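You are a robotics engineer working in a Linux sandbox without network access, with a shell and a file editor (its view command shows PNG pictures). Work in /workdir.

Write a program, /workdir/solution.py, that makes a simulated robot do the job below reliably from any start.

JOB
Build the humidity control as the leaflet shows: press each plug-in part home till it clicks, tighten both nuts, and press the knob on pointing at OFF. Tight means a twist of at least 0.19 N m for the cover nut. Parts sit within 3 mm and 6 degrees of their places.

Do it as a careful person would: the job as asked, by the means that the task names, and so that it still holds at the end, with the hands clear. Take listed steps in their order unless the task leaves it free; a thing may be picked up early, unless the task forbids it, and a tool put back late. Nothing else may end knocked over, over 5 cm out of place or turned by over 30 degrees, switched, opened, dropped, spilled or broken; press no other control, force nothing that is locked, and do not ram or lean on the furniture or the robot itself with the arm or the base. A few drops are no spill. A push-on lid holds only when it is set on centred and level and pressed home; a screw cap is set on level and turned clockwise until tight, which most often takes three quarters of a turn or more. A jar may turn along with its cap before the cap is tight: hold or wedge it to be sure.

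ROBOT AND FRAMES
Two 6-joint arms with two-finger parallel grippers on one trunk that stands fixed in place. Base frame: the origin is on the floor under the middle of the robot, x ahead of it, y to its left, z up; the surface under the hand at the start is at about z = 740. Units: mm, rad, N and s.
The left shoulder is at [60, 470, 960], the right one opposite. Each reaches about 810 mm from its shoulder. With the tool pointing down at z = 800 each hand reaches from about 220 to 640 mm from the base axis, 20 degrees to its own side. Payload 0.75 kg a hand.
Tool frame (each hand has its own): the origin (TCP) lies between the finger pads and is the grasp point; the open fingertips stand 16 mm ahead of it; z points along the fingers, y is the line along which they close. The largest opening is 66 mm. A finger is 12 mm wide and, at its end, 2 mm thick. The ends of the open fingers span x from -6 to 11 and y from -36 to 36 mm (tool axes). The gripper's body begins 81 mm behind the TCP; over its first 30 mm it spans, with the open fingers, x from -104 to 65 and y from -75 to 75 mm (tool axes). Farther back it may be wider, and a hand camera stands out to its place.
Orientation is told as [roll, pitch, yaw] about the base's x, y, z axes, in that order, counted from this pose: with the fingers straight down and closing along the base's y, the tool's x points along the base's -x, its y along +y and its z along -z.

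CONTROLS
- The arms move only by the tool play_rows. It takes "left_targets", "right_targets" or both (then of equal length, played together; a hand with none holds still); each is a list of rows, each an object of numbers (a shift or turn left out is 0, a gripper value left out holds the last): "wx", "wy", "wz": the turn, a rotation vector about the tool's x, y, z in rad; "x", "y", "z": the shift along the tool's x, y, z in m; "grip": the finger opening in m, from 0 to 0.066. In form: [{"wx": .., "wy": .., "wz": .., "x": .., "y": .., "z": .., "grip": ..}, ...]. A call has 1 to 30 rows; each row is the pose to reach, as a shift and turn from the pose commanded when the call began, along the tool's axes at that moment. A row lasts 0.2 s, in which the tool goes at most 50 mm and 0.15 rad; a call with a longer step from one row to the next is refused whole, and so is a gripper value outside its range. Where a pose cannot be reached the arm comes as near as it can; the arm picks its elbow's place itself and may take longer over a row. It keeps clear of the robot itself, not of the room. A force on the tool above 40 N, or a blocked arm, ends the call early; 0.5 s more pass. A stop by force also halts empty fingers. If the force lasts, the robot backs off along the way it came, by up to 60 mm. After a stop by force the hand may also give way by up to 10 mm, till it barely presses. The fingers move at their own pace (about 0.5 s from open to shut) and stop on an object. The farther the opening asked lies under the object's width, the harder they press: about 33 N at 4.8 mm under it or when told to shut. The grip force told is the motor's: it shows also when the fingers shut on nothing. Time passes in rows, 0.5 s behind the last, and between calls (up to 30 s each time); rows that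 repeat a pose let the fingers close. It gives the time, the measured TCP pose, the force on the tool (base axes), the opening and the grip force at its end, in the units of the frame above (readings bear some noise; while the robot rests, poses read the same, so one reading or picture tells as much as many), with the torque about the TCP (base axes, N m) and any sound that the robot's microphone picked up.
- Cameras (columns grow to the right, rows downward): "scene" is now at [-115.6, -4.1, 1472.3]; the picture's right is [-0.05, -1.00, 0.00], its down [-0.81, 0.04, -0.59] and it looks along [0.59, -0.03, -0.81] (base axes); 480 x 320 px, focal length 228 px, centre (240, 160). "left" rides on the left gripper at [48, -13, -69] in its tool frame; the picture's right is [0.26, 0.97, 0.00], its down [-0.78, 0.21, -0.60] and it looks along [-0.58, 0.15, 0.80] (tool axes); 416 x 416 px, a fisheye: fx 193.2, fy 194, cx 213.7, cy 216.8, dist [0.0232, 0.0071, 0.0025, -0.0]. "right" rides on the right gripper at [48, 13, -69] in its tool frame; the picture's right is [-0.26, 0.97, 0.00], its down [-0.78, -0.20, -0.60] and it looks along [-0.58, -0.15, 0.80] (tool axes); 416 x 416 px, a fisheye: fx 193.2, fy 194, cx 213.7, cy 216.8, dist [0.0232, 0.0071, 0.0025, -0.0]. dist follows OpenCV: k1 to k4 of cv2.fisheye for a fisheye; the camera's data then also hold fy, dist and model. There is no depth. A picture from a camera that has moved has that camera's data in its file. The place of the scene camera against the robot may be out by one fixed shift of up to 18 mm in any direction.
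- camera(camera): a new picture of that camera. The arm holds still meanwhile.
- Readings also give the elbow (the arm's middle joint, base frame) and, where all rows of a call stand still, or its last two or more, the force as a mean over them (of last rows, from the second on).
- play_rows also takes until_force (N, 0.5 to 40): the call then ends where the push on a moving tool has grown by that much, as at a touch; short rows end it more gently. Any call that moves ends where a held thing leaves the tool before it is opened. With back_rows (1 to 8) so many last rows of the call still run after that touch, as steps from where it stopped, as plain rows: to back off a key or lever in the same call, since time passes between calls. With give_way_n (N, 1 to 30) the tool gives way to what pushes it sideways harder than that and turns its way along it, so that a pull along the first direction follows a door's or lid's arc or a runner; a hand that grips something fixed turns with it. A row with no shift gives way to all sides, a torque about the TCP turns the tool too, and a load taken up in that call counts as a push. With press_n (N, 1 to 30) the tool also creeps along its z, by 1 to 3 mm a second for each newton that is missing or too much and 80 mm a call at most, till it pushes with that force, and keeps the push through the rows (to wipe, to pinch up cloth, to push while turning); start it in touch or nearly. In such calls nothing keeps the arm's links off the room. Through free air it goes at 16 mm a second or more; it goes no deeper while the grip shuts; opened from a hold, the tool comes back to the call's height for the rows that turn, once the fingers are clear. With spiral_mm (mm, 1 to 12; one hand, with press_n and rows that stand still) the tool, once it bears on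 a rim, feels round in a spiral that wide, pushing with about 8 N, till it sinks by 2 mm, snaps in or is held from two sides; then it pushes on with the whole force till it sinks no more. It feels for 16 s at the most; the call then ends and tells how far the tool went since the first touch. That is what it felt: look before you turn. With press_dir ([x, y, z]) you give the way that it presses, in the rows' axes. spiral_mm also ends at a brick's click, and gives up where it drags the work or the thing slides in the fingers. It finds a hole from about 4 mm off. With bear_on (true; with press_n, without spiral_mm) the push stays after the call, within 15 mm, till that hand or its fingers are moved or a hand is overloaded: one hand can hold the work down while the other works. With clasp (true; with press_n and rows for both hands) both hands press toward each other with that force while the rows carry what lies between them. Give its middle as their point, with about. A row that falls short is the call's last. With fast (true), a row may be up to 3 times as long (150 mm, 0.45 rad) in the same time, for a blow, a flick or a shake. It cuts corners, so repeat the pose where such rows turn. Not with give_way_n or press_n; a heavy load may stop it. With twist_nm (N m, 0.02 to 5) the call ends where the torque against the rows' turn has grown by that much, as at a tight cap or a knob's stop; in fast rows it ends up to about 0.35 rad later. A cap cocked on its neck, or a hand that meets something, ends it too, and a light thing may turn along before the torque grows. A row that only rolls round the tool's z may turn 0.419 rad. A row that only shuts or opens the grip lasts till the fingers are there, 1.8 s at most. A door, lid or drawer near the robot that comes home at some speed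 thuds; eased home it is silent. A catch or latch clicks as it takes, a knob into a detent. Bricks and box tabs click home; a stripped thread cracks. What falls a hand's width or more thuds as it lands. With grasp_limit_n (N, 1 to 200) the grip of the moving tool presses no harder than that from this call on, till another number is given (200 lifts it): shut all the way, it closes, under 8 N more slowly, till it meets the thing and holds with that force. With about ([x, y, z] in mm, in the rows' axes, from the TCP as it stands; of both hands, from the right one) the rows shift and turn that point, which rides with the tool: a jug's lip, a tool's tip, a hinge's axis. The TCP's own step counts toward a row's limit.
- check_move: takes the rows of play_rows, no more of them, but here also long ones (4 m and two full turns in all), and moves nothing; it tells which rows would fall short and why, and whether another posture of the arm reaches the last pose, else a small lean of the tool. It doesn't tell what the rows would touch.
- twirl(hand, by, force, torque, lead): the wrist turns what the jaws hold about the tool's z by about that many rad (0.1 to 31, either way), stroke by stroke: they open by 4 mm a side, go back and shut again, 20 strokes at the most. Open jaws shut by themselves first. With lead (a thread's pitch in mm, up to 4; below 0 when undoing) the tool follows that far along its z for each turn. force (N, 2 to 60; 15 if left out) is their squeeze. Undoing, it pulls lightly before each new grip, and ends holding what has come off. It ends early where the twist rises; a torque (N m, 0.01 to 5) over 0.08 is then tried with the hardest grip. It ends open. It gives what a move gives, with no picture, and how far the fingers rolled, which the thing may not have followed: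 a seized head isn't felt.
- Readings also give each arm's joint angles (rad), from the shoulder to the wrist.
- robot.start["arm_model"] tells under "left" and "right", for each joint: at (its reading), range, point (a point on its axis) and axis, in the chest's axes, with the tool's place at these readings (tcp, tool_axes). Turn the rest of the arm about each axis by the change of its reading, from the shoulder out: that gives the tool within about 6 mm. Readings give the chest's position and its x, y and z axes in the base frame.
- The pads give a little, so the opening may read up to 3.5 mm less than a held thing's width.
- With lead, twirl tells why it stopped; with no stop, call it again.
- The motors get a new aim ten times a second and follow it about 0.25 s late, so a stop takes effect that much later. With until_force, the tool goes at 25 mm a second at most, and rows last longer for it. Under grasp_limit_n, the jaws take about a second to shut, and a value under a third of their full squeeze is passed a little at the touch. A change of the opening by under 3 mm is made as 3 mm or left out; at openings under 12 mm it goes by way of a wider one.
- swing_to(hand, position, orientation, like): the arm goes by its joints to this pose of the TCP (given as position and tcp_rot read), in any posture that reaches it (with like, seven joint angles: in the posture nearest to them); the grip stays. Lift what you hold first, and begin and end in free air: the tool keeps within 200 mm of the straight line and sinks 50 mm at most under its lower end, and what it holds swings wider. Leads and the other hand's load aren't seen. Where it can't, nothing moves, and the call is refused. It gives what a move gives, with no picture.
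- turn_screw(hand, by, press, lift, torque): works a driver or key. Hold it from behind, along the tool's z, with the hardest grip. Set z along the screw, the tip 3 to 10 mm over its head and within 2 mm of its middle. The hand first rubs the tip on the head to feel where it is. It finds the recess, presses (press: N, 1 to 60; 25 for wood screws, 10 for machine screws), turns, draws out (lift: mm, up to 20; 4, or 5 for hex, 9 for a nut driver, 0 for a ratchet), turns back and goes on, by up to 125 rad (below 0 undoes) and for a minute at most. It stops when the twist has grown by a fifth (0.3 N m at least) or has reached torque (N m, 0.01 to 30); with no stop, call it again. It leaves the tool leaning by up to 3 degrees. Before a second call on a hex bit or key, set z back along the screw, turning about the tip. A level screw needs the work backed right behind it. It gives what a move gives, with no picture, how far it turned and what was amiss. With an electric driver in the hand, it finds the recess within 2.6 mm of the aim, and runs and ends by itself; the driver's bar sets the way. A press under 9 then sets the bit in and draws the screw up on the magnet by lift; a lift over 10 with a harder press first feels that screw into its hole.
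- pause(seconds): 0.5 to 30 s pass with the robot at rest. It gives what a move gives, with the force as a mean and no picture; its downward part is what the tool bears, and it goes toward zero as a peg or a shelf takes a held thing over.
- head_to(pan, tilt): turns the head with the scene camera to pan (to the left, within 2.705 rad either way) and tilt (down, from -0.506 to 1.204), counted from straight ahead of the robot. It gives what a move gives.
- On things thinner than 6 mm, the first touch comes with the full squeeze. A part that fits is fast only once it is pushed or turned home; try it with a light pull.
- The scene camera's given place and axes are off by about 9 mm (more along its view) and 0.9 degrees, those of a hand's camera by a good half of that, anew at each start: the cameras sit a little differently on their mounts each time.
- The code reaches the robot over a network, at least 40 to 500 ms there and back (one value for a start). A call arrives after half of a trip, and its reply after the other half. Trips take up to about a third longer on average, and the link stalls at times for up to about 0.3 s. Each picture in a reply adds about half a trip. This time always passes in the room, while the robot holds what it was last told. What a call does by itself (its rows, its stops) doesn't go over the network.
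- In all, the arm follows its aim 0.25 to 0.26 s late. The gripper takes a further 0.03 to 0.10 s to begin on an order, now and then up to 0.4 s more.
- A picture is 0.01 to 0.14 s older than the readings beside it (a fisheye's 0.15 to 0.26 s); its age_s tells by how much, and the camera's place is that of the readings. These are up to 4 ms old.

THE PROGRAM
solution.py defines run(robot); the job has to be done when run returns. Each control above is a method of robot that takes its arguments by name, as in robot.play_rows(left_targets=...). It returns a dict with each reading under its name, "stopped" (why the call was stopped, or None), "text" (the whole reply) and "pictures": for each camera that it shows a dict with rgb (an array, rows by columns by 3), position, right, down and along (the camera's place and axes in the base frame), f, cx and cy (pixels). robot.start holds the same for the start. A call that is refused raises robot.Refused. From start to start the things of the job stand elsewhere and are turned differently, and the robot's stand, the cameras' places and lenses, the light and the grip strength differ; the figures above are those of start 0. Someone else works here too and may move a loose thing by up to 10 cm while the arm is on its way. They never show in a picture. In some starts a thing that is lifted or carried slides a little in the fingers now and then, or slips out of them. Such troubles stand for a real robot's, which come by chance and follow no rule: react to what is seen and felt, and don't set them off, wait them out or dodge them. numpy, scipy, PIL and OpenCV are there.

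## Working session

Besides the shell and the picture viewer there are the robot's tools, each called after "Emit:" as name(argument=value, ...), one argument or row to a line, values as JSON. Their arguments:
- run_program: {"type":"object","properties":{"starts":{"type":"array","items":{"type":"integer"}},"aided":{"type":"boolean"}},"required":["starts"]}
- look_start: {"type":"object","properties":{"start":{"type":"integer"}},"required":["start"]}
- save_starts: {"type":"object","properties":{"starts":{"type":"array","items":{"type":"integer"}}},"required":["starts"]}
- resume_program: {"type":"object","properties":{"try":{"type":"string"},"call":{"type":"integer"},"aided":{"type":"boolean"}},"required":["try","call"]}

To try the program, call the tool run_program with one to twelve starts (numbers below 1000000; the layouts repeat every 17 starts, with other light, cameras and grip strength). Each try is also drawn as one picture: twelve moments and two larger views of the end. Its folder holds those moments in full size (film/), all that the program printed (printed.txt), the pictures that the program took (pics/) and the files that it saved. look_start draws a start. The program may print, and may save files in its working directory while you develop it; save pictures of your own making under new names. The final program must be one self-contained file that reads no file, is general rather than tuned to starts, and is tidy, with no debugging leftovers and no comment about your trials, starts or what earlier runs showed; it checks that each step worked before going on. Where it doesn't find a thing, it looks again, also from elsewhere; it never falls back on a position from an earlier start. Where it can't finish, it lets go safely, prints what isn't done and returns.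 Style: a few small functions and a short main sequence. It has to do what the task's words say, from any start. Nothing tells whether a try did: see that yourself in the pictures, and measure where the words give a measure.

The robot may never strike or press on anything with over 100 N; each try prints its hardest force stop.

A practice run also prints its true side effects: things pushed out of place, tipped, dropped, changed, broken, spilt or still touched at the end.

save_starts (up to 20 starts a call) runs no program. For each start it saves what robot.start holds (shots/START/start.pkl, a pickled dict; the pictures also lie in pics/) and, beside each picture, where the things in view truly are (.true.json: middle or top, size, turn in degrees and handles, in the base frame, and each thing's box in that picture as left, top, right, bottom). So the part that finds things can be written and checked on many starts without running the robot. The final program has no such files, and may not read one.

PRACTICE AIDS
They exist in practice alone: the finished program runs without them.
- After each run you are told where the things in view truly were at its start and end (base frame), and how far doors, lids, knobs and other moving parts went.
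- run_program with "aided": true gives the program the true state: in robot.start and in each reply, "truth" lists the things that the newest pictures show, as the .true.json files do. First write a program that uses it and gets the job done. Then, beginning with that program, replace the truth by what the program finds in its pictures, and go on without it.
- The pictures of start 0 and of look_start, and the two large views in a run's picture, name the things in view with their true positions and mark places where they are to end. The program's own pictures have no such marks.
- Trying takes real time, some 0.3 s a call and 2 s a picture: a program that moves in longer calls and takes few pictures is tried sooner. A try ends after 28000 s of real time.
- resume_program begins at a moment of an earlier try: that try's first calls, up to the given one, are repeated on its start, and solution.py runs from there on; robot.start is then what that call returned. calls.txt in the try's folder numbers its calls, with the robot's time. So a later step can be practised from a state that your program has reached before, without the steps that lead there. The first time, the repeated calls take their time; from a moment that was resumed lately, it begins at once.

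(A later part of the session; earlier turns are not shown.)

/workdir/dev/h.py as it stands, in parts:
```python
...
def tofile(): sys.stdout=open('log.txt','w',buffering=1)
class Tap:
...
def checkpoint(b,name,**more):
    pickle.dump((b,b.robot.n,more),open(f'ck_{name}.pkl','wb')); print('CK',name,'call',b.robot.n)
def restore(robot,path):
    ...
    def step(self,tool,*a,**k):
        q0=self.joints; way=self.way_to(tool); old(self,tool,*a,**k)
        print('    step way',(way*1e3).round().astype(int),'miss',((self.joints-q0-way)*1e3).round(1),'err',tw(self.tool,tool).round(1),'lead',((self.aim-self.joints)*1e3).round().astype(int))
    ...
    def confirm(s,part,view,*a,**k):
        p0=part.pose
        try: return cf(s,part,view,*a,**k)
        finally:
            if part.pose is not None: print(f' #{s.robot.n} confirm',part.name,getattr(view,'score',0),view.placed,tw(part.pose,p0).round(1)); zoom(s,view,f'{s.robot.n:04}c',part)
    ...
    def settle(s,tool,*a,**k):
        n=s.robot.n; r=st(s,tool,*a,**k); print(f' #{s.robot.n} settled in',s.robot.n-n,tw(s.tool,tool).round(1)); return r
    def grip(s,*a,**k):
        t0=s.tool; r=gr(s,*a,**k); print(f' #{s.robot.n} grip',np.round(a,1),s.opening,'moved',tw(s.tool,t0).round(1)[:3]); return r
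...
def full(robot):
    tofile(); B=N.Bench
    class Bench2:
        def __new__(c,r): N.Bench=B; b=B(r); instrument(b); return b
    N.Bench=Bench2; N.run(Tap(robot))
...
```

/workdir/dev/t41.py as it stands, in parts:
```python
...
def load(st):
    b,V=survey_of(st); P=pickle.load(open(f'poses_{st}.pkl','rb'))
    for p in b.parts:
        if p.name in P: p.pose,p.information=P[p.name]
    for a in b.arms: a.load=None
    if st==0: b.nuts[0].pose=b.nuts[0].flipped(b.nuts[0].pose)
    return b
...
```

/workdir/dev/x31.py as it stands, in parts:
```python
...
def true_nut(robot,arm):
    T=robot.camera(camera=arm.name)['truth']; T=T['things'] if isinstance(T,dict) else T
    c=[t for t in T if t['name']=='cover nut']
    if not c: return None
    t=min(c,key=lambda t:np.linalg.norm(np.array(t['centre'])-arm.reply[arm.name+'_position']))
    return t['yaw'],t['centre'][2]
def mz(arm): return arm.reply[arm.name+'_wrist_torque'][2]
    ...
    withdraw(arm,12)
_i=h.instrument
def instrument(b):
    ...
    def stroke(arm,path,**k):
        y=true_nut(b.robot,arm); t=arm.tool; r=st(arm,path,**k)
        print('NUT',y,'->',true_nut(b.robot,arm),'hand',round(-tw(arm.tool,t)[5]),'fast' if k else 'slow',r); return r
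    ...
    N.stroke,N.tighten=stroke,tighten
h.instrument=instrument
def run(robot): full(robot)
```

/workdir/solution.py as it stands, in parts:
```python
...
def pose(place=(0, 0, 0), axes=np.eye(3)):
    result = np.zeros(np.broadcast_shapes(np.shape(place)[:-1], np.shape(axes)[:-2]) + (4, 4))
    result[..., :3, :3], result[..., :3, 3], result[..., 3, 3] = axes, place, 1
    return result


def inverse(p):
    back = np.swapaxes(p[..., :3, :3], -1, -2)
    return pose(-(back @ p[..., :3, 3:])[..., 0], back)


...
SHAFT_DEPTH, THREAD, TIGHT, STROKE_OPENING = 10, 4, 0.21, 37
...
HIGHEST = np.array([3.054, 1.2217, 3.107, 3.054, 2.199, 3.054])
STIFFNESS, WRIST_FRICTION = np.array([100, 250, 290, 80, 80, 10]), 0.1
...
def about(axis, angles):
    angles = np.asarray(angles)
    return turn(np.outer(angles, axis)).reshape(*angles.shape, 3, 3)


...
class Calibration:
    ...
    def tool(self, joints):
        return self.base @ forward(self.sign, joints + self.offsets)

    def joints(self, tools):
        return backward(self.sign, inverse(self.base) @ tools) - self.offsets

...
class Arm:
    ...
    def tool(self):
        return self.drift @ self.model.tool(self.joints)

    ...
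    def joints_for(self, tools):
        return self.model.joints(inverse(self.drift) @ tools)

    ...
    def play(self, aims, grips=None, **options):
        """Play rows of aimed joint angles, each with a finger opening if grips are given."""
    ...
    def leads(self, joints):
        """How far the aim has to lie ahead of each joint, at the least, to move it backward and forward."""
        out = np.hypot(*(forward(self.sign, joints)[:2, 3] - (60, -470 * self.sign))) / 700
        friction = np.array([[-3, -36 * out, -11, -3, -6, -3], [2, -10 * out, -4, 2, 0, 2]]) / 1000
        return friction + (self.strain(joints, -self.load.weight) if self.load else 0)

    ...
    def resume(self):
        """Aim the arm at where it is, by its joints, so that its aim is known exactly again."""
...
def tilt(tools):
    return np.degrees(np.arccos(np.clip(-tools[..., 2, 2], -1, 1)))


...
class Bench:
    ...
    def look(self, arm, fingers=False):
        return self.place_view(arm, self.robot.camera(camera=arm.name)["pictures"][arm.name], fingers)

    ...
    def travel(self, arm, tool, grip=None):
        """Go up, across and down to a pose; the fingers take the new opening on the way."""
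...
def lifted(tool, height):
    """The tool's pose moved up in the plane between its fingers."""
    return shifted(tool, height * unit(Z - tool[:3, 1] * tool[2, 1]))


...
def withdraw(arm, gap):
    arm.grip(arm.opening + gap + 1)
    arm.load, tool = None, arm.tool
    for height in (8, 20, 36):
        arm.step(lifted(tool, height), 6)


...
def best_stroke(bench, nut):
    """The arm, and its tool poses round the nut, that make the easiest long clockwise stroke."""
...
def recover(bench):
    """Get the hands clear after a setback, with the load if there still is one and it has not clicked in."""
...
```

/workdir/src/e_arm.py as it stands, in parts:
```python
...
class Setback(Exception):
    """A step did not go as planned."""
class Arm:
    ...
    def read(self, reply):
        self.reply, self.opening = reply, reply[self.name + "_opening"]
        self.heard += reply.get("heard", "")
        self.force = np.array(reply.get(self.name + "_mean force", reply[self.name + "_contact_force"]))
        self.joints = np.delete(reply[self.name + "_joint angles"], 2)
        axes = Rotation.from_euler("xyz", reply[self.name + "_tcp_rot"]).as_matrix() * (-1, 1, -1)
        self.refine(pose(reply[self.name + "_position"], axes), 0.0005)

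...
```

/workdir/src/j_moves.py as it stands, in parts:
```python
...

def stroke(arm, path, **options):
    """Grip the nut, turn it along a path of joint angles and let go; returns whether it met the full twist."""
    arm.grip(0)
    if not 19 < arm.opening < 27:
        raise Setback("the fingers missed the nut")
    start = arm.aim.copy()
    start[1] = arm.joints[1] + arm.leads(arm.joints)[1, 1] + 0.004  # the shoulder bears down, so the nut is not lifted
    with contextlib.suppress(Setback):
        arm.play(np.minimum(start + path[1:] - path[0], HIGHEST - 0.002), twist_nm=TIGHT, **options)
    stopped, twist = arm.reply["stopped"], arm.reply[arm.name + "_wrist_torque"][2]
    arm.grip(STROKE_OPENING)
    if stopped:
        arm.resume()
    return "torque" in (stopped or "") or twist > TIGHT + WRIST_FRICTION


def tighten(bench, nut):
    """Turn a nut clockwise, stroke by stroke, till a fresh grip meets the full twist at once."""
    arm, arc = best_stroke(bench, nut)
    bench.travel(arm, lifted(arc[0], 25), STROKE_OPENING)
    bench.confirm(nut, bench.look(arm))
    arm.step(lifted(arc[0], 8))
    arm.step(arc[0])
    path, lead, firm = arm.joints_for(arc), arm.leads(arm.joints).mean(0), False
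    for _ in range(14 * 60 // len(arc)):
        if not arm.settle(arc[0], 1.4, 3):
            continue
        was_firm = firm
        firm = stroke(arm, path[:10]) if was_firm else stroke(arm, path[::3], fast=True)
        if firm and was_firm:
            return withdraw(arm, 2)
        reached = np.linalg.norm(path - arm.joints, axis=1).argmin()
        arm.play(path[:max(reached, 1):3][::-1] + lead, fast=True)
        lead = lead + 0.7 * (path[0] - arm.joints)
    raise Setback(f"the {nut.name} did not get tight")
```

```bash
cd /workdir && grep -B3 -A3 -E "^left nut: [^d]" runs/060_start688/log.txt runs/060_start708/log.txt | cut -c1-220 | head -50; cat > dev/x32.py <<'E'
"aided: twist against the nut's true angle, undoing and tightening"
from h import *
from x31 import true_nut,mz
def creep(b,arm,nut,tool,sign,count,step):
    arm.settle(tool,1.0,4)
    path=arm.joints_for(nut.pose@pose(axes=about(-Z,sign*np.radians(np.arange(count+1)*step)))@inverse(nut.pose)@tool)
    arm.grip(0); t0=arm.tool; start=arm.aim.copy(); start[1]=arm.joints[1]+arm.leads(arm.joints)[1,1]+0.004
    out=[(true_nut(b.robot,arm)[0],mz(arm))]
    for i in range(1,len(path)):
        arm.play([np.minimum(start+path[i]-path[0],HIGHEST-.002)]*2); out.append((true_nut(b.robot,arm)[0],mz(arm)))
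    op=arm.opening; arm.grip(STROKE_OPENING)
    print('CREEP',sign,'op',op,' '.join(f'{y:.0f}:{m:.2f}' for y,m in out),'open',true_nut(b.robot,arm)[0])
def go(robot,path,k):
    tofile(); b,_=restore(robot,path); nut=b.nuts[k]; nut.pose=nut.seat
    arm,arc=best_stroke(b,nut); print(arm.name,len(arc),'tilt',tilt(arc[0]))
    b.travel(arm,lifted(arc[3],25),STROKE_OPENING); b.look(arm); arm.step(lifted(arc[3],8)); arm.step(arc[3])
    for _ in range(4): creep(b,arm,nut,arc[3],-1,12,1.25)
    for _ in range(7): creep(b,arm,nut,arc[3],1,12,1.25)
    withdraw(arm,2)
E
printf "import sys; sys.path.insert(0,'/workdir/dev')\nfrom x32 import go\ndef run(robot): go(robot,'060_start713/ck_tight_left.pkl',0)\n" > solution.py; python3 -c "import solution" && echo ok
```

```text
runs/060_start688/log.txt-PROBE aim 23.25 hand 22.5 nut (149.0, 817.0) Mz 0.29 op 22.6
runs/060_start688/log.txt-PROBE aim 24.00 hand 23.5 nut (149.0, 817.0) Mz 0.26 op 22.6
runs/060_start688/log.txt-   #1070 row 2 (left hand): the held thing left the tool {} None
runs/060_start688/log.txt:left nut: the left arm was stopped: stopped in row 2 (left hand): the held thing left the tool; the commanded pose is now the measured one
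runs/060_start688/log.txt- #1072 grip [6.] 5.9 moved [ 0.5 -0.7  0.1]
runs/060_start688/log.txt- #1078 match 0.86 771
runs/060_start688/log.txt- #1078 confirm left nut 0.8 True [-0.8 -0.3 -0.1 -0.1  0.1 -1.4]
--
runs/060_start708/log.txt-PROBE aim 6.75 hand 6.5 nut (176.0, 817.0) Mz 0.37 op 22.8
runs/060_start708/log.txt-PROBE aim 7.50 hand 7.4 nut (176.0, 817.0) Mz 0.36 op 22.8
runs/060_start708/log.txt-   #1276 row 2 (left hand): the held thing left the tool {} None
runs/060_start708/log.txt:left nut: the left arm was stopped: stopped in row 2 (left hand): the held thing left the tool; the commanded pose is now the measured one
runs/060_start708/log.txt- #1278 grip [6.] 6.1 moved [0.2 0.2 0.3]
runs/060_start708/log.txt- #1284 match 0.87 768
runs/060_start708/log.txt- #1284 confirm left nut 0.8 True [-0.5 -0.2 -0.3 -0.1 -0.2  0.5]
ok
```

Emit:
resume_program(
  try="060_start713",
  call=870,
  aided=true,
)

```text
start 713: the program ran to its end; ended at 1829 s after 349 calls; force stops 0; side effects: none; picture: runs/061_start713/film.png
truly, at the start (base frame, mm): circuit board middle [540.0, 195.0, 796.0], turned -90.0 degrees; control cover middle [566.0, -323.0, 783.0], turned 86.0 degrees; plug-in relay middle [332.0, 187.0, 763.0], turned 33.0 degrees; plug-in relay middle [381.0, 296.0, 763.0], turned 3.0 degrees; purple fuse middle [428.0, -60.0, 756.0], turned -59.0 degrees; red fuse middle [437.0, 273.0, 756.0], turned 157.0 degrees; humidity sensor middle [403.0, 65.0, 759.0], turned -81.0 degrees; green terminal plug middle [318.0, -285.0, 758.0], turned -13.0 degrees; orange terminal plug middle [326.0, -128.0, 758.0], turned 66.0 degrees; blue terminal plug middle [400.0, -309.0, 758.0], turned -97.0 degrees; grey terminal plug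 middle [335.0, -241.0, 758.0], turned -91.0 degrees; cover nut middle [439.0, -453.0, 747.0], turned 100.0 degrees; cover nut middle [297.0, -385.0, 749.0], turned 0.0 degrees; control knob middle [375.0, -60.0, 762.0], turned -20.0 degrees; control kit board middle [470.0, -60.0, 750.0], turned -90.0 degrees; control case middle [515.0, -60.0, 787.0], turned -90.0 degrees
truly, at the end (base frame, mm): circuit board middle [517.0, -61.0, 800.0], turned -90.0 degrees; control cover middle [517.0, -62.0, 791.0], turned -90.0 degrees; cover nut middle [439.0, -454.0, 747.0], turned 100.0 degrees; cover nut middle [517.0, 24.0, 817.0], turned -171.0 degrees; control knob middle [377.0, -61.0, 762.0], turned -20.0 degrees; control case middle [517.0, -62.0, 787.0], turned -90.0 degrees; control kit board middle [472.0, -61.0, 750.0], turned -90.0 degrees; humidity control leaflet middle [787.0, -14.0, 873.0], turned -81.0 degrees
```

```bash
cd /workdir && cp bak/solution_058.py solution.py; cat runs/061_start713/log.txt | cut -c1-260
```

```text
left 22 tilt 35.0
CREEP -1 op 22.1 -159:0.09 -159:-0.18 -158:-0.19 -157:-0.21 -155:-0.25 -154:-0.18 -153:-0.20 -151:-0.23 -150:-0.21 -149:-0.23 -148:-0.21 -147:-0.20 -146:-0.24 open -145.0
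CREEP -1 op 22.1 -146:0.00 -145:-0.13 -145:-0.14 -145:-0.10 -145:-0.10 -145:-0.08 -145:-0.05 -145:-0.07 -145:-0.09 -145:-0.08 -145:-0.15 -144:-0.20 -143:-0.19 open -143.0
CREEP -1 op 22.4 -143:0.09 -143:-0.06 -143:-0.08 -143:-0.13 -143:-0.11 -143:-0.05 -143:0.02 -143:0.01 -143:-0.06 -143:-0.03 -143:-0.11 -143:-0.15 -142:-0.17 open -142.0
CREEP -1 op 22.4 -142:0.03 -142:-0.12 -142:-0.11 -142:-0.13 -141:-0.15 -141:-0.09 -141:-0.13 -141:-0.12 -141:-0.08 -142:-0.04 -142:-0.02 -142:-0.08 -142:-0.20 open -142.0
CREEP 1 op 23.4 -142:0.14 -143:0.26 -144:0.27 -145:0.26 -146:0.26 -147:0.28 -148:0.28 -150:0.27 -151:0.22 -152:0.24 -153:0.23 -154:0.21 -155:0.28 open -155.0
CREEP 1 op 22.1 -155:0.13 -155:0.29 -156:0.35 -158:0.29 -159:0.29 -160:0.36 -161:0.34 -162:0.34 -163:0.30 -165:0.38 -166:0.32 -166:0.43 -168:0.38 open -168.0
CREEP 1 op 22.1 -168:-0.06 -168:0.07 -168:0.08 -168:0.11 -168:0.00 -168:0.08 -168:0.11 -168:0.19 -168:0.19 -168:0.32 -168:0.24 -168:0.39 -169:0.36 open -169.0
CREEP 1 op 22.1 -169:-0.04 -169:0.19 -169:0.17 -169:0.15 -169:0.08 -169:0.04 -169:0.03 -169:0.07 -169:0.18 -169:0.20 -169:0.29 -169:0.25 -170:0.30 open -170.0
CREEP 1 op 22.1 -170:-0.10 -170:0.15 -170:0.20 -170:0.03 -170:0.10 -170:0.04 -170:0.08 -170:-0.06 -170:0.14 -170:0.14 -170:0.25 -170:0.32 -170:0.43 open -170.0
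CREEP 1 op 22.1 -170:-0.14 -170:0.20 -170:0.18 -170:0.16 -170:0.09 -170:0.12 -170:0.10 -170:0.05 -170:0.11 -170:0.16 -170:0.23 -170:0.25 -170:0.26 open -170.0
CREEP 1 op 22.1 -170:0.05 -170:0.11 -170:0.06 -170:0.13 -170:0.11 -170:0.14 -170:0.13 -170:0.14 -170:0.16 -170:0.25 -170:0.27 -171:0.30 -171:0.22 open -171.0
```

```bash
cd /workdir && cat > dev/x33.py <<'E'
"aided: twist against the nut's true angle from loose to the grip's limit"
from h import *
from x31 import true_nut,mz
def creep(b,arm,nut,tool,sign,count,step):
    arm.settle(tool,1.0,4)
    path=arm.joints_for(nut.pose@pose(axes=about(-Z,sign*np.radians(np.arange(count+1)*step)))@inverse(nut.pose)@tool)
    arm.grip(0); start=arm.aim.copy(); start[1]=arm.joints[1]+arm.leads(arm.joints)[1,1]+0.004
    def one():
        r=(arm.tool[:3,3]-nut.pose[:3,3])/1000; F=arm.reply[arm.name+'_contact_force']
        return true_nut(b.robot,arm)[0],mz(arm),np.cross(r,F)[2],arm.opening
    out=[one()]
    try:
        for i in range(1,len(path)):
            arm.play([np.minimum(start+path[i]-path[0],HIGHEST-.002)]*2); out.append(one())
    except Setback: arm.grip(STROKE_OPENING); arm.resume()
    arm.grip(STROKE_OPENING)
    print('CREEP',sign,' '.join(f'{y:.0f}:{m:.2f}({c:+.2f})' for y,m,c,o in out),'op',[o[3] for o in out[::4]],'open',true_nut(b.robot,arm)[0],arm.heard[-30:])
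def pick(robot,pattern):
    def gap(f):
        b=pickle.load(open(f,'rb'))[0]; return abs(max(a.reply['time'] for a in b.arms)-robot.start['time'])
    return min(glob.glob('/workdir/runs/'+pattern),key=gap)[len('/workdir/runs/'):]
def run(robot):
    path=pick(robot,'060_*/ck_tight_*.pkl'); tofile(); print(path); b,_=restore(robot,path); nut=b.nuts['right' in path]; nut.pose=nut.seat
    arm,arc=best_stroke(b,nut); print(arm.name,len(arc),'tilt',tilt(arc[0]))
    b.travel(arm,lifted(arc[9],25),STROKE_OPENING); b.look(arm); arm.step(lifted(arc[9],8)); arm.step(arc[9])
    for _ in range(2): creep(b,arm,nut,arc[9],-1,14,4)
    for _ in range(6): b.look(arm); creep(b,arm,nut,arc[0],1,18,3)
    withdraw(arm,2)
E
printf "import sys; sys.path.insert(0,'/workdir/dev')\nfrom x33 import run\n" > solution.py; python3 -c "import solution" && echo ok
```

```text
ok
```

Emit:
resume_program(
  try="060_start713",
  call=870,
  aided=true,
)

```text
start 713: the program crashed; ended at 1537 s after 41 calls; force stops 0; side effects: none; picture: runs/062_start713/film.png
truly, at the start (base frame, mm): circuit board middle [540.0, 195.0, 796.0], turned -90.0 degrees; control cover middle [566.0, -323.0, 783.0], turned 86.0 degrees; plug-in relay middle [332.0, 187.0, 763.0], turned 33.0 degrees; plug-in relay middle [381.0, 296.0, 763.0], turned 3.0 degrees; purple fuse middle [428.0, -60.0, 756.0], turned -59.0 degrees; red fuse middle [437.0, 273.0, 756.0], turned 157.0 degrees; humidity sensor middle [403.0, 65.0, 759.0], turned -81.0 degrees; green terminal plug middle [318.0, -285.0, 758.0], turned -13.0 degrees; orange terminal plug middle [326.0, -128.0, 758.0], turned 66.0 degrees; blue terminal plug middle [400.0, -309.0, 758.0], turned -97.0 degrees; grey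 terminal plug middle [335.0, -241.0, 758.0], turned -91.0 degrees; cover nut middle [439.0, -453.0, 747.0], turned 100.0 degrees; cover nut middle [297.0, -385.0, 749.0], turned 0.0 degrees; control knob middle [375.0, -60.0, 762.0], turned -20.0 degrees; control kit board middle [470.0, -60.0, 750.0], turned -90.0 degrees; control case middle [515.0, -60.0, 787.0], turned -90.0 degrees
truly, at the end (base frame, mm): circuit board middle [516.0, -60.0, 800.0], turned -90.0 degrees; control cover middle [516.0, -60.0, 791.0], turned -90.0 degrees; cover nut middle [439.0, -453.0, 747.0], turned 100.0 degrees; cover nut middle [515.0, 26.0, 817.0], turned -104.0 degrees; control knob middle [375.0, -60.0, 762.0], turned -20.0 degrees; control case middle [516.0, -60.0, 787.0], turned -90.0 degrees; control kit board middle [470.0, -60.0, 750.0], turned -90.0 degrees; humidity control leaflet middle [787.0, -14.0, 873.0], turned -81.0 degrees
Traceback (most recent call last):
  File "/workdir/dev/x33.py", line 26, in run
    for _ in range(2): creep(b,arm,nut,arc[9],-1,14,4)
                       ~~~~~^^^^^^^^^^^^^^^^^^^^^^^^^^
  File "/workdir/dev/x33.py", line 5, in creep
    arm.settle(tool,1.0,4)
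    ~~~~~~~~~~^^^^^^^^^^^^
  File "/workdir/src/e_arm.py", line 136, in settle
    self.step(tool)
    ~~~~~~~~~^^^^^^
  File "/workdir/src/e_arm.py", line 121, in step
    raise Setback(f"the {self.name} arm cannot reach there")
n.Setback: the left arm cannot reach there
```

Emit:
resume_program(
  try="060_start701",
  call=995,
  aided=true,
)

```text
start 701: the program ran to its end; ended at 1664 s after 358 calls; force stops 0; side effects: none; picture: runs/063_start701/film.png
truly, at the start (base frame, mm): circuit board middle [540.0, 195.0, 796.0], turned -90.0 degrees; control cover middle [540.0, -315.0, 783.0], turned -90.0 degrees; plug-in relay middle [378.0, 304.0, 763.0], turned 33.0 degrees; plug-in relay middle [645.0, 213.0, 757.0], turned -7.0 degrees; purple fuse middle [436.0, 68.0, 756.0], turned 12.0 degrees; red fuse middle [444.0, 170.0, 756.0], turned -133.0 degrees; humidity sensor middle [404.0, 30.0, 759.0], turned -79.0 degrees; green terminal plug middle [340.0, -203.0, 758.0], turned 173.0 degrees; orange terminal plug middle [327.0, -92.0, 758.0], turned -95.0 degrees; blue terminal plug middle [314.0, -320.0, 758.0], turned 18.0 degrees; grey terminal plug middle [333.0, -155.0, 758.0], turned 123.0 degrees; cover nut middle [430.0, -418.0, 758.0], turned 25.0 degrees; cover nut middle [313.0, -416.0, 758.0], turned -122.0 degrees; control knob middle [375.0, -60.0, 762.0], turned -20.0 degrees; control kit board middle [470.0, -60.0, 750.0], turned -90.0 degrees; control case middle [515.0, -60.0, 787.0], turned -90.0 degrees
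truly, at the end (base frame, mm): circuit board middle [516.0, -59.0, 800.0], turned -90.0 degrees; control cover middle [516.0, -60.0, 791.0], turned -90.0 degrees; plug-in relay middle [552.0, -64.0, 786.0], turned -90.0 degrees; plug-in relay middle [552.0, -111.0, 786.0], turned 90.0 degrees; purple fuse middle [515.0, 1.0, 780.0], turned 90.0 degrees; red fuse middle [514.0, -29.0, 780.0], turned 90.0 degrees; humidity sensor middle [512.0, -107.0, 784.0], turned 91.0 degrees; green terminal plug middle [474.0, 1.0, 781.0], turned 91.0 degrees; orange terminal plug middle [473.0, -39.0, 781.0], turned 91.0 degrees; blue terminal plug middle [473.0, -79.0, 781.0], turned 91.0 degrees; grey terminal plug middle [473.0, -119.0, 781.0], turned 90.0 degrees; cover nut middle [517.0, 26.0, 817.0], turned -73.0 degrees; cover nut middle [516.0, -146.0, 816.0], turned 14.0 degrees; control knob middle [376.0, -60.0, 762.0], turned -20.0 degrees; control case middle [516.0, -60.0, 787.0], turned -90.0 degrees; control kit board middle [471.0, -60.0, 750.0], turned -90.0 degrees
```

```bash
cd /workdir && cp bak/solution_058.py solution.py; cat runs/062_*/log.txt runs/063_*/log.txt
```

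```text
060_start713/ck_tight_left.pkl
left 22 tilt 35.0
CREEP -1 -159:0.04(-0.00) -156:-0.18(-0.01) -152:-0.17(-0.01) -148:-0.12(-0.01) -144:-0.18(-0.02) -140:-0.19(-0.02) -136:-0.11(-0.02) -132:-0.15(-0.03) -128:-0.12(-0.03) -124:-0.13(-0.03) -120:-0.15(-0.04) -116:-0.17(-0.04) -111:-0.14(-0.05) -108:-0.09(-0.04) -104:-0.13(-0.04) op [23.4, 23.1, 23.1, 23.1] open -104.0 
060_start701/ck_tight_right.pkl
right 46 tilt 0.0
CREEP -1 42:0.00(-0.02) 42:-0.12(+0.00) 42:-0.07(+0.01) 42:-0.09(-0.01) 42:-0.31(-0.01) 45:-0.38(-0.01) 49:-0.36(+0.00) 53:-0.27(+0.00) 57:-0.31(-0.02) 61:-0.22(-0.02) 65:-0.22(-0.02) 70:-0.17(-0.01) 74:-0.22(-0.01) 78:-0.21(-0.02) 82:-0.16(-0.01) op [23.5, 22.1, 22.1, 22.1] open 82.0 
CREEP -1 82:-0.01(-0.03) 82:-0.06(+0.01) 82:-0.11(-0.00) 86:-0.13(+0.03) 89:-0.10(+0.01) 94:-0.09(+0.01) 98:-0.15(-0.02) 102:-0.11(-0.02) 105:-0.08(-0.00) 109:-0.09(+0.00) 114:-0.06(-0.00) 118:-0.06(+0.02) 121:-0.07(-0.01) 126:-0.06(-0.01) 130:-0.05(-0.02) op [23.2, 22.3, 22.3, 22.3] open 130.0 
CREEP 1 129:0.02(-0.02) 127:0.08(+0.02) 123:0.07(-0.03) 120:0.07(-0.02) 117:0.01(+0.00) 114:0.11(+0.01) 111:0.06(-0.02) 108:0.09(+0.00) 105:0.09(-0.00) 102:0.09(+0.02) 99:0.11(-0.01) 96:0.14(+0.01) 93:0.14(+0.01) 90:0.13(+0.02) 87:0.11(+0.00) 84:0.16(+0.01) 81:0.18(+0.01) 78:0.13(-0.02) 75:0.18(-0.02) op [22.3, 22.3, 22.3, 22.3, 22.3] open 75.0 
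CREEP 1 75:0.01(-0.01) 75:-0.05(-0.02) 75:0.14(+0.02) 74:0.20(+0.00) 71:0.17(-0.00) 68:0.16(+0.01) 66:0.17(-0.00) 63:0.19(+0.01) 60:0.24(+0.02) 57:0.27(+0.02) 55:0.27(+0.02) 52:0.37(+0.03) 49:0.35(+0.02) 47:0.39(+0.03) 44:0.38(+0.03) 41:0.37(-0.00) 39:0.46(+0.02) 37:0.48(+0.02) 34:0.50(+0.01) op [22.8, 22.2, 22.1, 22.1, 22.2] open 34.0 
   #1206 row 2 (right hand): the held thing left the tool {} None
CREEP 1 34:-0.04(+0.02) 34:0.08(+0.01) 34:0.37(+0.03) 34:0.51(+0.02) 32:0.54(+0.01) 30:0.59(+0.02) 30:0.55(+0.01) 29:0.48(+0.00) 29:0.38(-0.00) 29:0.40(-0.01) 29:0.39(-0.02) 28:0.07(-0.05) 28:0.11(-0.07) 28:0.15(-0.11) op [22.3, 22.3, 23.3, 18.2] open 28.0 
CREEP 1 28:-0.01(-0.03) 28:-0.02(+0.01) 28:0.02(+0.03) 28:0.10(+0.01) 28:0.34(+0.02) 28:0.50(+0.02) 28:0.60(+0.02) 27:0.48(+0.00) 27:0.49(+0.00) 27:0.43(-0.00) 26:0.35(-0.00) 26:0.38(-0.01) 26:0.05(-0.03) 26:0.11(-0.04) 26:0.15(-0.05) 26:0.22(-0.07) 26:0.26(-0.06) 26:0.34(-0.08) 26:0.37(-0.12) op [23.2, 22.1, 23.2, 23.0, 21.8] open 26.0 
CREEP 1 26:0.02(-0.02) 26:0.06(+0.02) 26:-0.01(+0.00) 26:0.04(+0.02) 26:0.11(-0.01) 26:0.29(-0.00) 25:0.41(+0.00) 23:0.46(+0.01) 20:0.53(+0.01) 19:0.53(+0.02) 18:0.54(+0.01) 18:0.44(+0.00) 17:0.41(-0.00) 17:0.39(-0.01) 17:0.37(-0.02) 17:0.08(-0.09) 17:0.13(-0.08) 17:0.19(-0.10) 17:0.25(-0.09) op [23.2, 22.1, 22.4, 23.3, 19.8] open 17.0 
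CREEP 1 17:0.00(+0.03) 17:0.24(+0.02) 17:0.16(+0.01) 17:0.11(+0.02) 17:0.01(+0.03) 17:0.06(+0.01) 17:0.03(+0.03) 17:0.14(+0.02) 16:0.34(+0.02) 16:0.48(+0.01) 16:0.59(+0.01) 15:0.51(+0.01) 15:0.44(+0.00) 14:0.41(-0.00) 14:0.38(-0.00) 14:0.40(-0.01) 14:0.06(-0.02) 14:0.09(-0.01) 14:0.14(-0.03) op [23.8, 23.2, 22.1, 23.2, 23.3] open 14.0 
```

```bash
cd /workdir && cp -r src bak/src_w12a && grep -n "TIGHT\|WRIST_FRICTION" src/*.py && python3 - <<'E'
import re
f='src/j_moves.py'; s=open(f).read()
a=s.index('def stroke(arm, path, **options):'); b=s.index('    raise Setback(f"the {nut.name} did not get tight")')
new='''def grip_nut(arm, path):
    """Grip the nut; returns the aims that turn it along a path of joint angles."""
    arm.grip(0)
    if not 19 < arm.opening < 27:
        raise Setback("the fingers missed the nut")
    start = arm.aim.copy()
    start[1] = arm.joints[1] + arm.leads(arm.joints)[1, 1] + 0.004  # the shoulder bears down, so the nut is not lifted
    return np.minimum(start + path - path[0], HIGHEST - 0.002)


def release_nut(arm):
    stopped = arm.reply["stopped"]
    arm.grip(STROKE_OPENING)
    if stopped:
        arm.resume()


def run_down(arm, path):
    """Turn the nut briskly by one stroke; returns whether it has begun to resist."""
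    aims = grip_nut(arm, path)
    with contextlib.suppress(Setback):
        arm.play(aims[3::3], twist_nm=TIGHT, fast=True)
    snug = "torque" in (arm.reply["stopped"] or "") or arm.twist > TIGHT + WRIST_FRICTION
    release_nut(arm)
    return snug


def pull_tight(arm, path, needed):
    """Turn the nut in small steps till the twist read at rest is as needed or the fingers slip; returns its peak.
    No twist stop is used here, since the wrist turns back after one and would ease the nut."""
    aims, peak = grip_nut(arm, path), 0
    with contextlib.suppress(Setback):
        for aim in [aim for a, b in zip(aims, aims[1:]) for aim in ((a + b) / 2, b)]:
            arm.play([aim] * 2)
            peak = max(peak, arm.twist)
            if peak >= needed or arm.twist < peak - TIGHT:
                break
    release_nut(arm)
    return peak


def tighten(bench, nut):
    """Turn a nut clockwise, stroke by stroke, till it bears well over the tight twist plus the wrist's friction."""
    arm, arc = best_stroke(bench, nut)
    bench.travel(arm, lifted(arc[0], 25), STROKE_OPENING)
    bench.confirm(nut, bench.look(arm))
    arm.step(lifted(arc[0], 8))
    arm.step(arc[0])
    path, lead, snug, reserve = arm.joints_for(arc), arm.leads(arm.joints).mean(0), False, 0.13
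    for _ in range(14 * 60 // len(arc)):
        if not arm.settle(arc[0], 1.4, 3):
            continue
        if snug:
            needed = TIGHT + WRIST_FRICTION + reserve
            peak = pull_tight(arm, path[:10], needed)
            if peak >= needed:
                return withdraw(arm, 2)
            snug = peak > TIGHT
            reserve *= 0.75 if snug else 1  # a weak grip slips before the whole reserve is reached
        else:
            snug = run_down(arm, path)
        reached = np.linalg.norm(path - arm.joints, axis=1).argmin()
        arm.play(path[:max(reached, 1):3][::-1] + lead, fast=True)
        lead = lead + 0.7 * (path[0] - arm.joints)
'''
open(f,'w').write(s[:a]+new+s[b:])
f='src/e_arm.py'; s=open(f).read()
old='''        self.joints = np.delete(reply[self.name + "_joint angles"], 2)
'''
assert s.count(old)==1
open(f,'w').write(s.replace(old,'''        self.twist = reply[self.name + "_wrist_torque"][2]
'''+old))
E
cat > dev/x34.py <<'E'
"aided: the last strokes against the nut's true angle, then the net twist at which it moves again"
from h import *
import h
N.stroke=None
from x31 import true_nut,mz
def probe(b,nut):
    nut.pose=nut.seat; arm,arc=best_stroke(b,nut); b.travel(arm,lifted(arc[0],25),STROKE_OPENING); b.look(arm)
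    arm.step(lifted(arc[0],8)); arm.step(arc[0]); arm.settle(arc[0],1.0,4)
    path=arm.joints_for(nut.pose@pose(axes=about(-Z,np.radians(np.arange(0,36,1.5))))@inverse(nut.pose)@arc[0])
    y00=true_nut(b.robot,arm)[0]; aims=grip_nut(arm,path); y0=true_nut(b.robot,arm)[0]; out=[]
    with contextlib.suppress(Setback):
        for aim in aims[1:]:
            arm.play([aim]*2); adv=(y00-true_nut(b.robot,arm)[0]+180)%360-180; out.append((adv,arm.twist))
            if adv>=4 or arm.twist<max(m for a,m in out)-.25: break
    release_nut(arm); arm.settle(arc[0],1.0,4); start=arm.aim.copy(); free=[]
    for q in path[1:max(len(out),8)+1]: arm.play([np.minimum(start+q-path[0],HIGHEST-.002)]*2); free.append(arm.twist)
    held=max([m for a,m in out if a<=1],default=0); moving=[m for a,m in out if 2<=a<=4]
    print(f'PROBE {nut.name} {arm.name} tilt {tilt(arc[0]):.0f} left at {y00} shut {y0} held {held} moving {np.round(moving,2)} free {np.mean(free[2:]):.2f}')
    withdraw(arm,2)
_i=h.instrument
def instrument(b):
    _i(b); rd,pt,tg=N.run_down,N.pull_tight,N.tighten
    def run_down(arm,path):
        r=rd(arm,path)
        if r: print('NUT snug at',true_nut(b.robot,arm))
        return r
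    def pull_tight(arm,path,needed):
        seen=[]; pl=arm.play
        def play(*a,**k): pl(*a,**k); seen.append(arm.twist)
        arm.play=play
        try: r=pt(arm,path,needed)
        finally: del arm.play
        print(f'NUT pull need {needed:.2f} peak {r} to',true_nut(b.robot,arm),*seen[1:-1]); return r
    def tighten(bench,nut):
        tg(bench,nut); checkpoint(bench,'tight_'+nut.name.split()[0])
        try: probe(bench,nut)
        except Setback as e: print('PROBE failed',e); recover(bench)
        nut.pose,nut.fitted=nut.seat,True
    N.run_down,N.pull_tight,N.tighten=run_down,pull_tight,tighten
def run(robot):
    h.instrument=instrument; full(robot)
E
sed -i 's/^_i=h.instrument$/_i=h.instrument/; ' dev/x31.py; python3 - <<'E'
s=open('/workdir/dev/x31.py').read()
s=s.replace("h.instrument=instrument\ndef run(robot): full(robot)","def run(robot):\n    h.instrument=instrument; full(robot)")
open('/workdir/dev/x31.py','w').write(s)
E
printf "import sys; sys.path.insert(0,'/workdir/dev')\nfrom x34 import run\n" > solution.py; python3 -c "import solution" && echo ok; sed -n '/^def best_stroke/,$p' src/j_moves.py | awk 'length>120'
```

```text
src/b_models.py:18:SHAFT_DEPTH, THREAD, TIGHT, STROKE_OPENING = 10, 4, 0.21, 37
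src/d_kinematics.py:8:STIFFNESS, WRIST_FRICTION = np.array([100, 250, 290, 80, 80, 10]), 0.1
src/j_moves.py:264:        arm.play(np.minimum(start + path[1:] - path[0], HIGHEST - 0.002), twist_nm=TIGHT, **options)
src/j_moves.py:269:    return "torque" in (stopped or "") or twist > TIGHT + WRIST_FRICTION
ok
```

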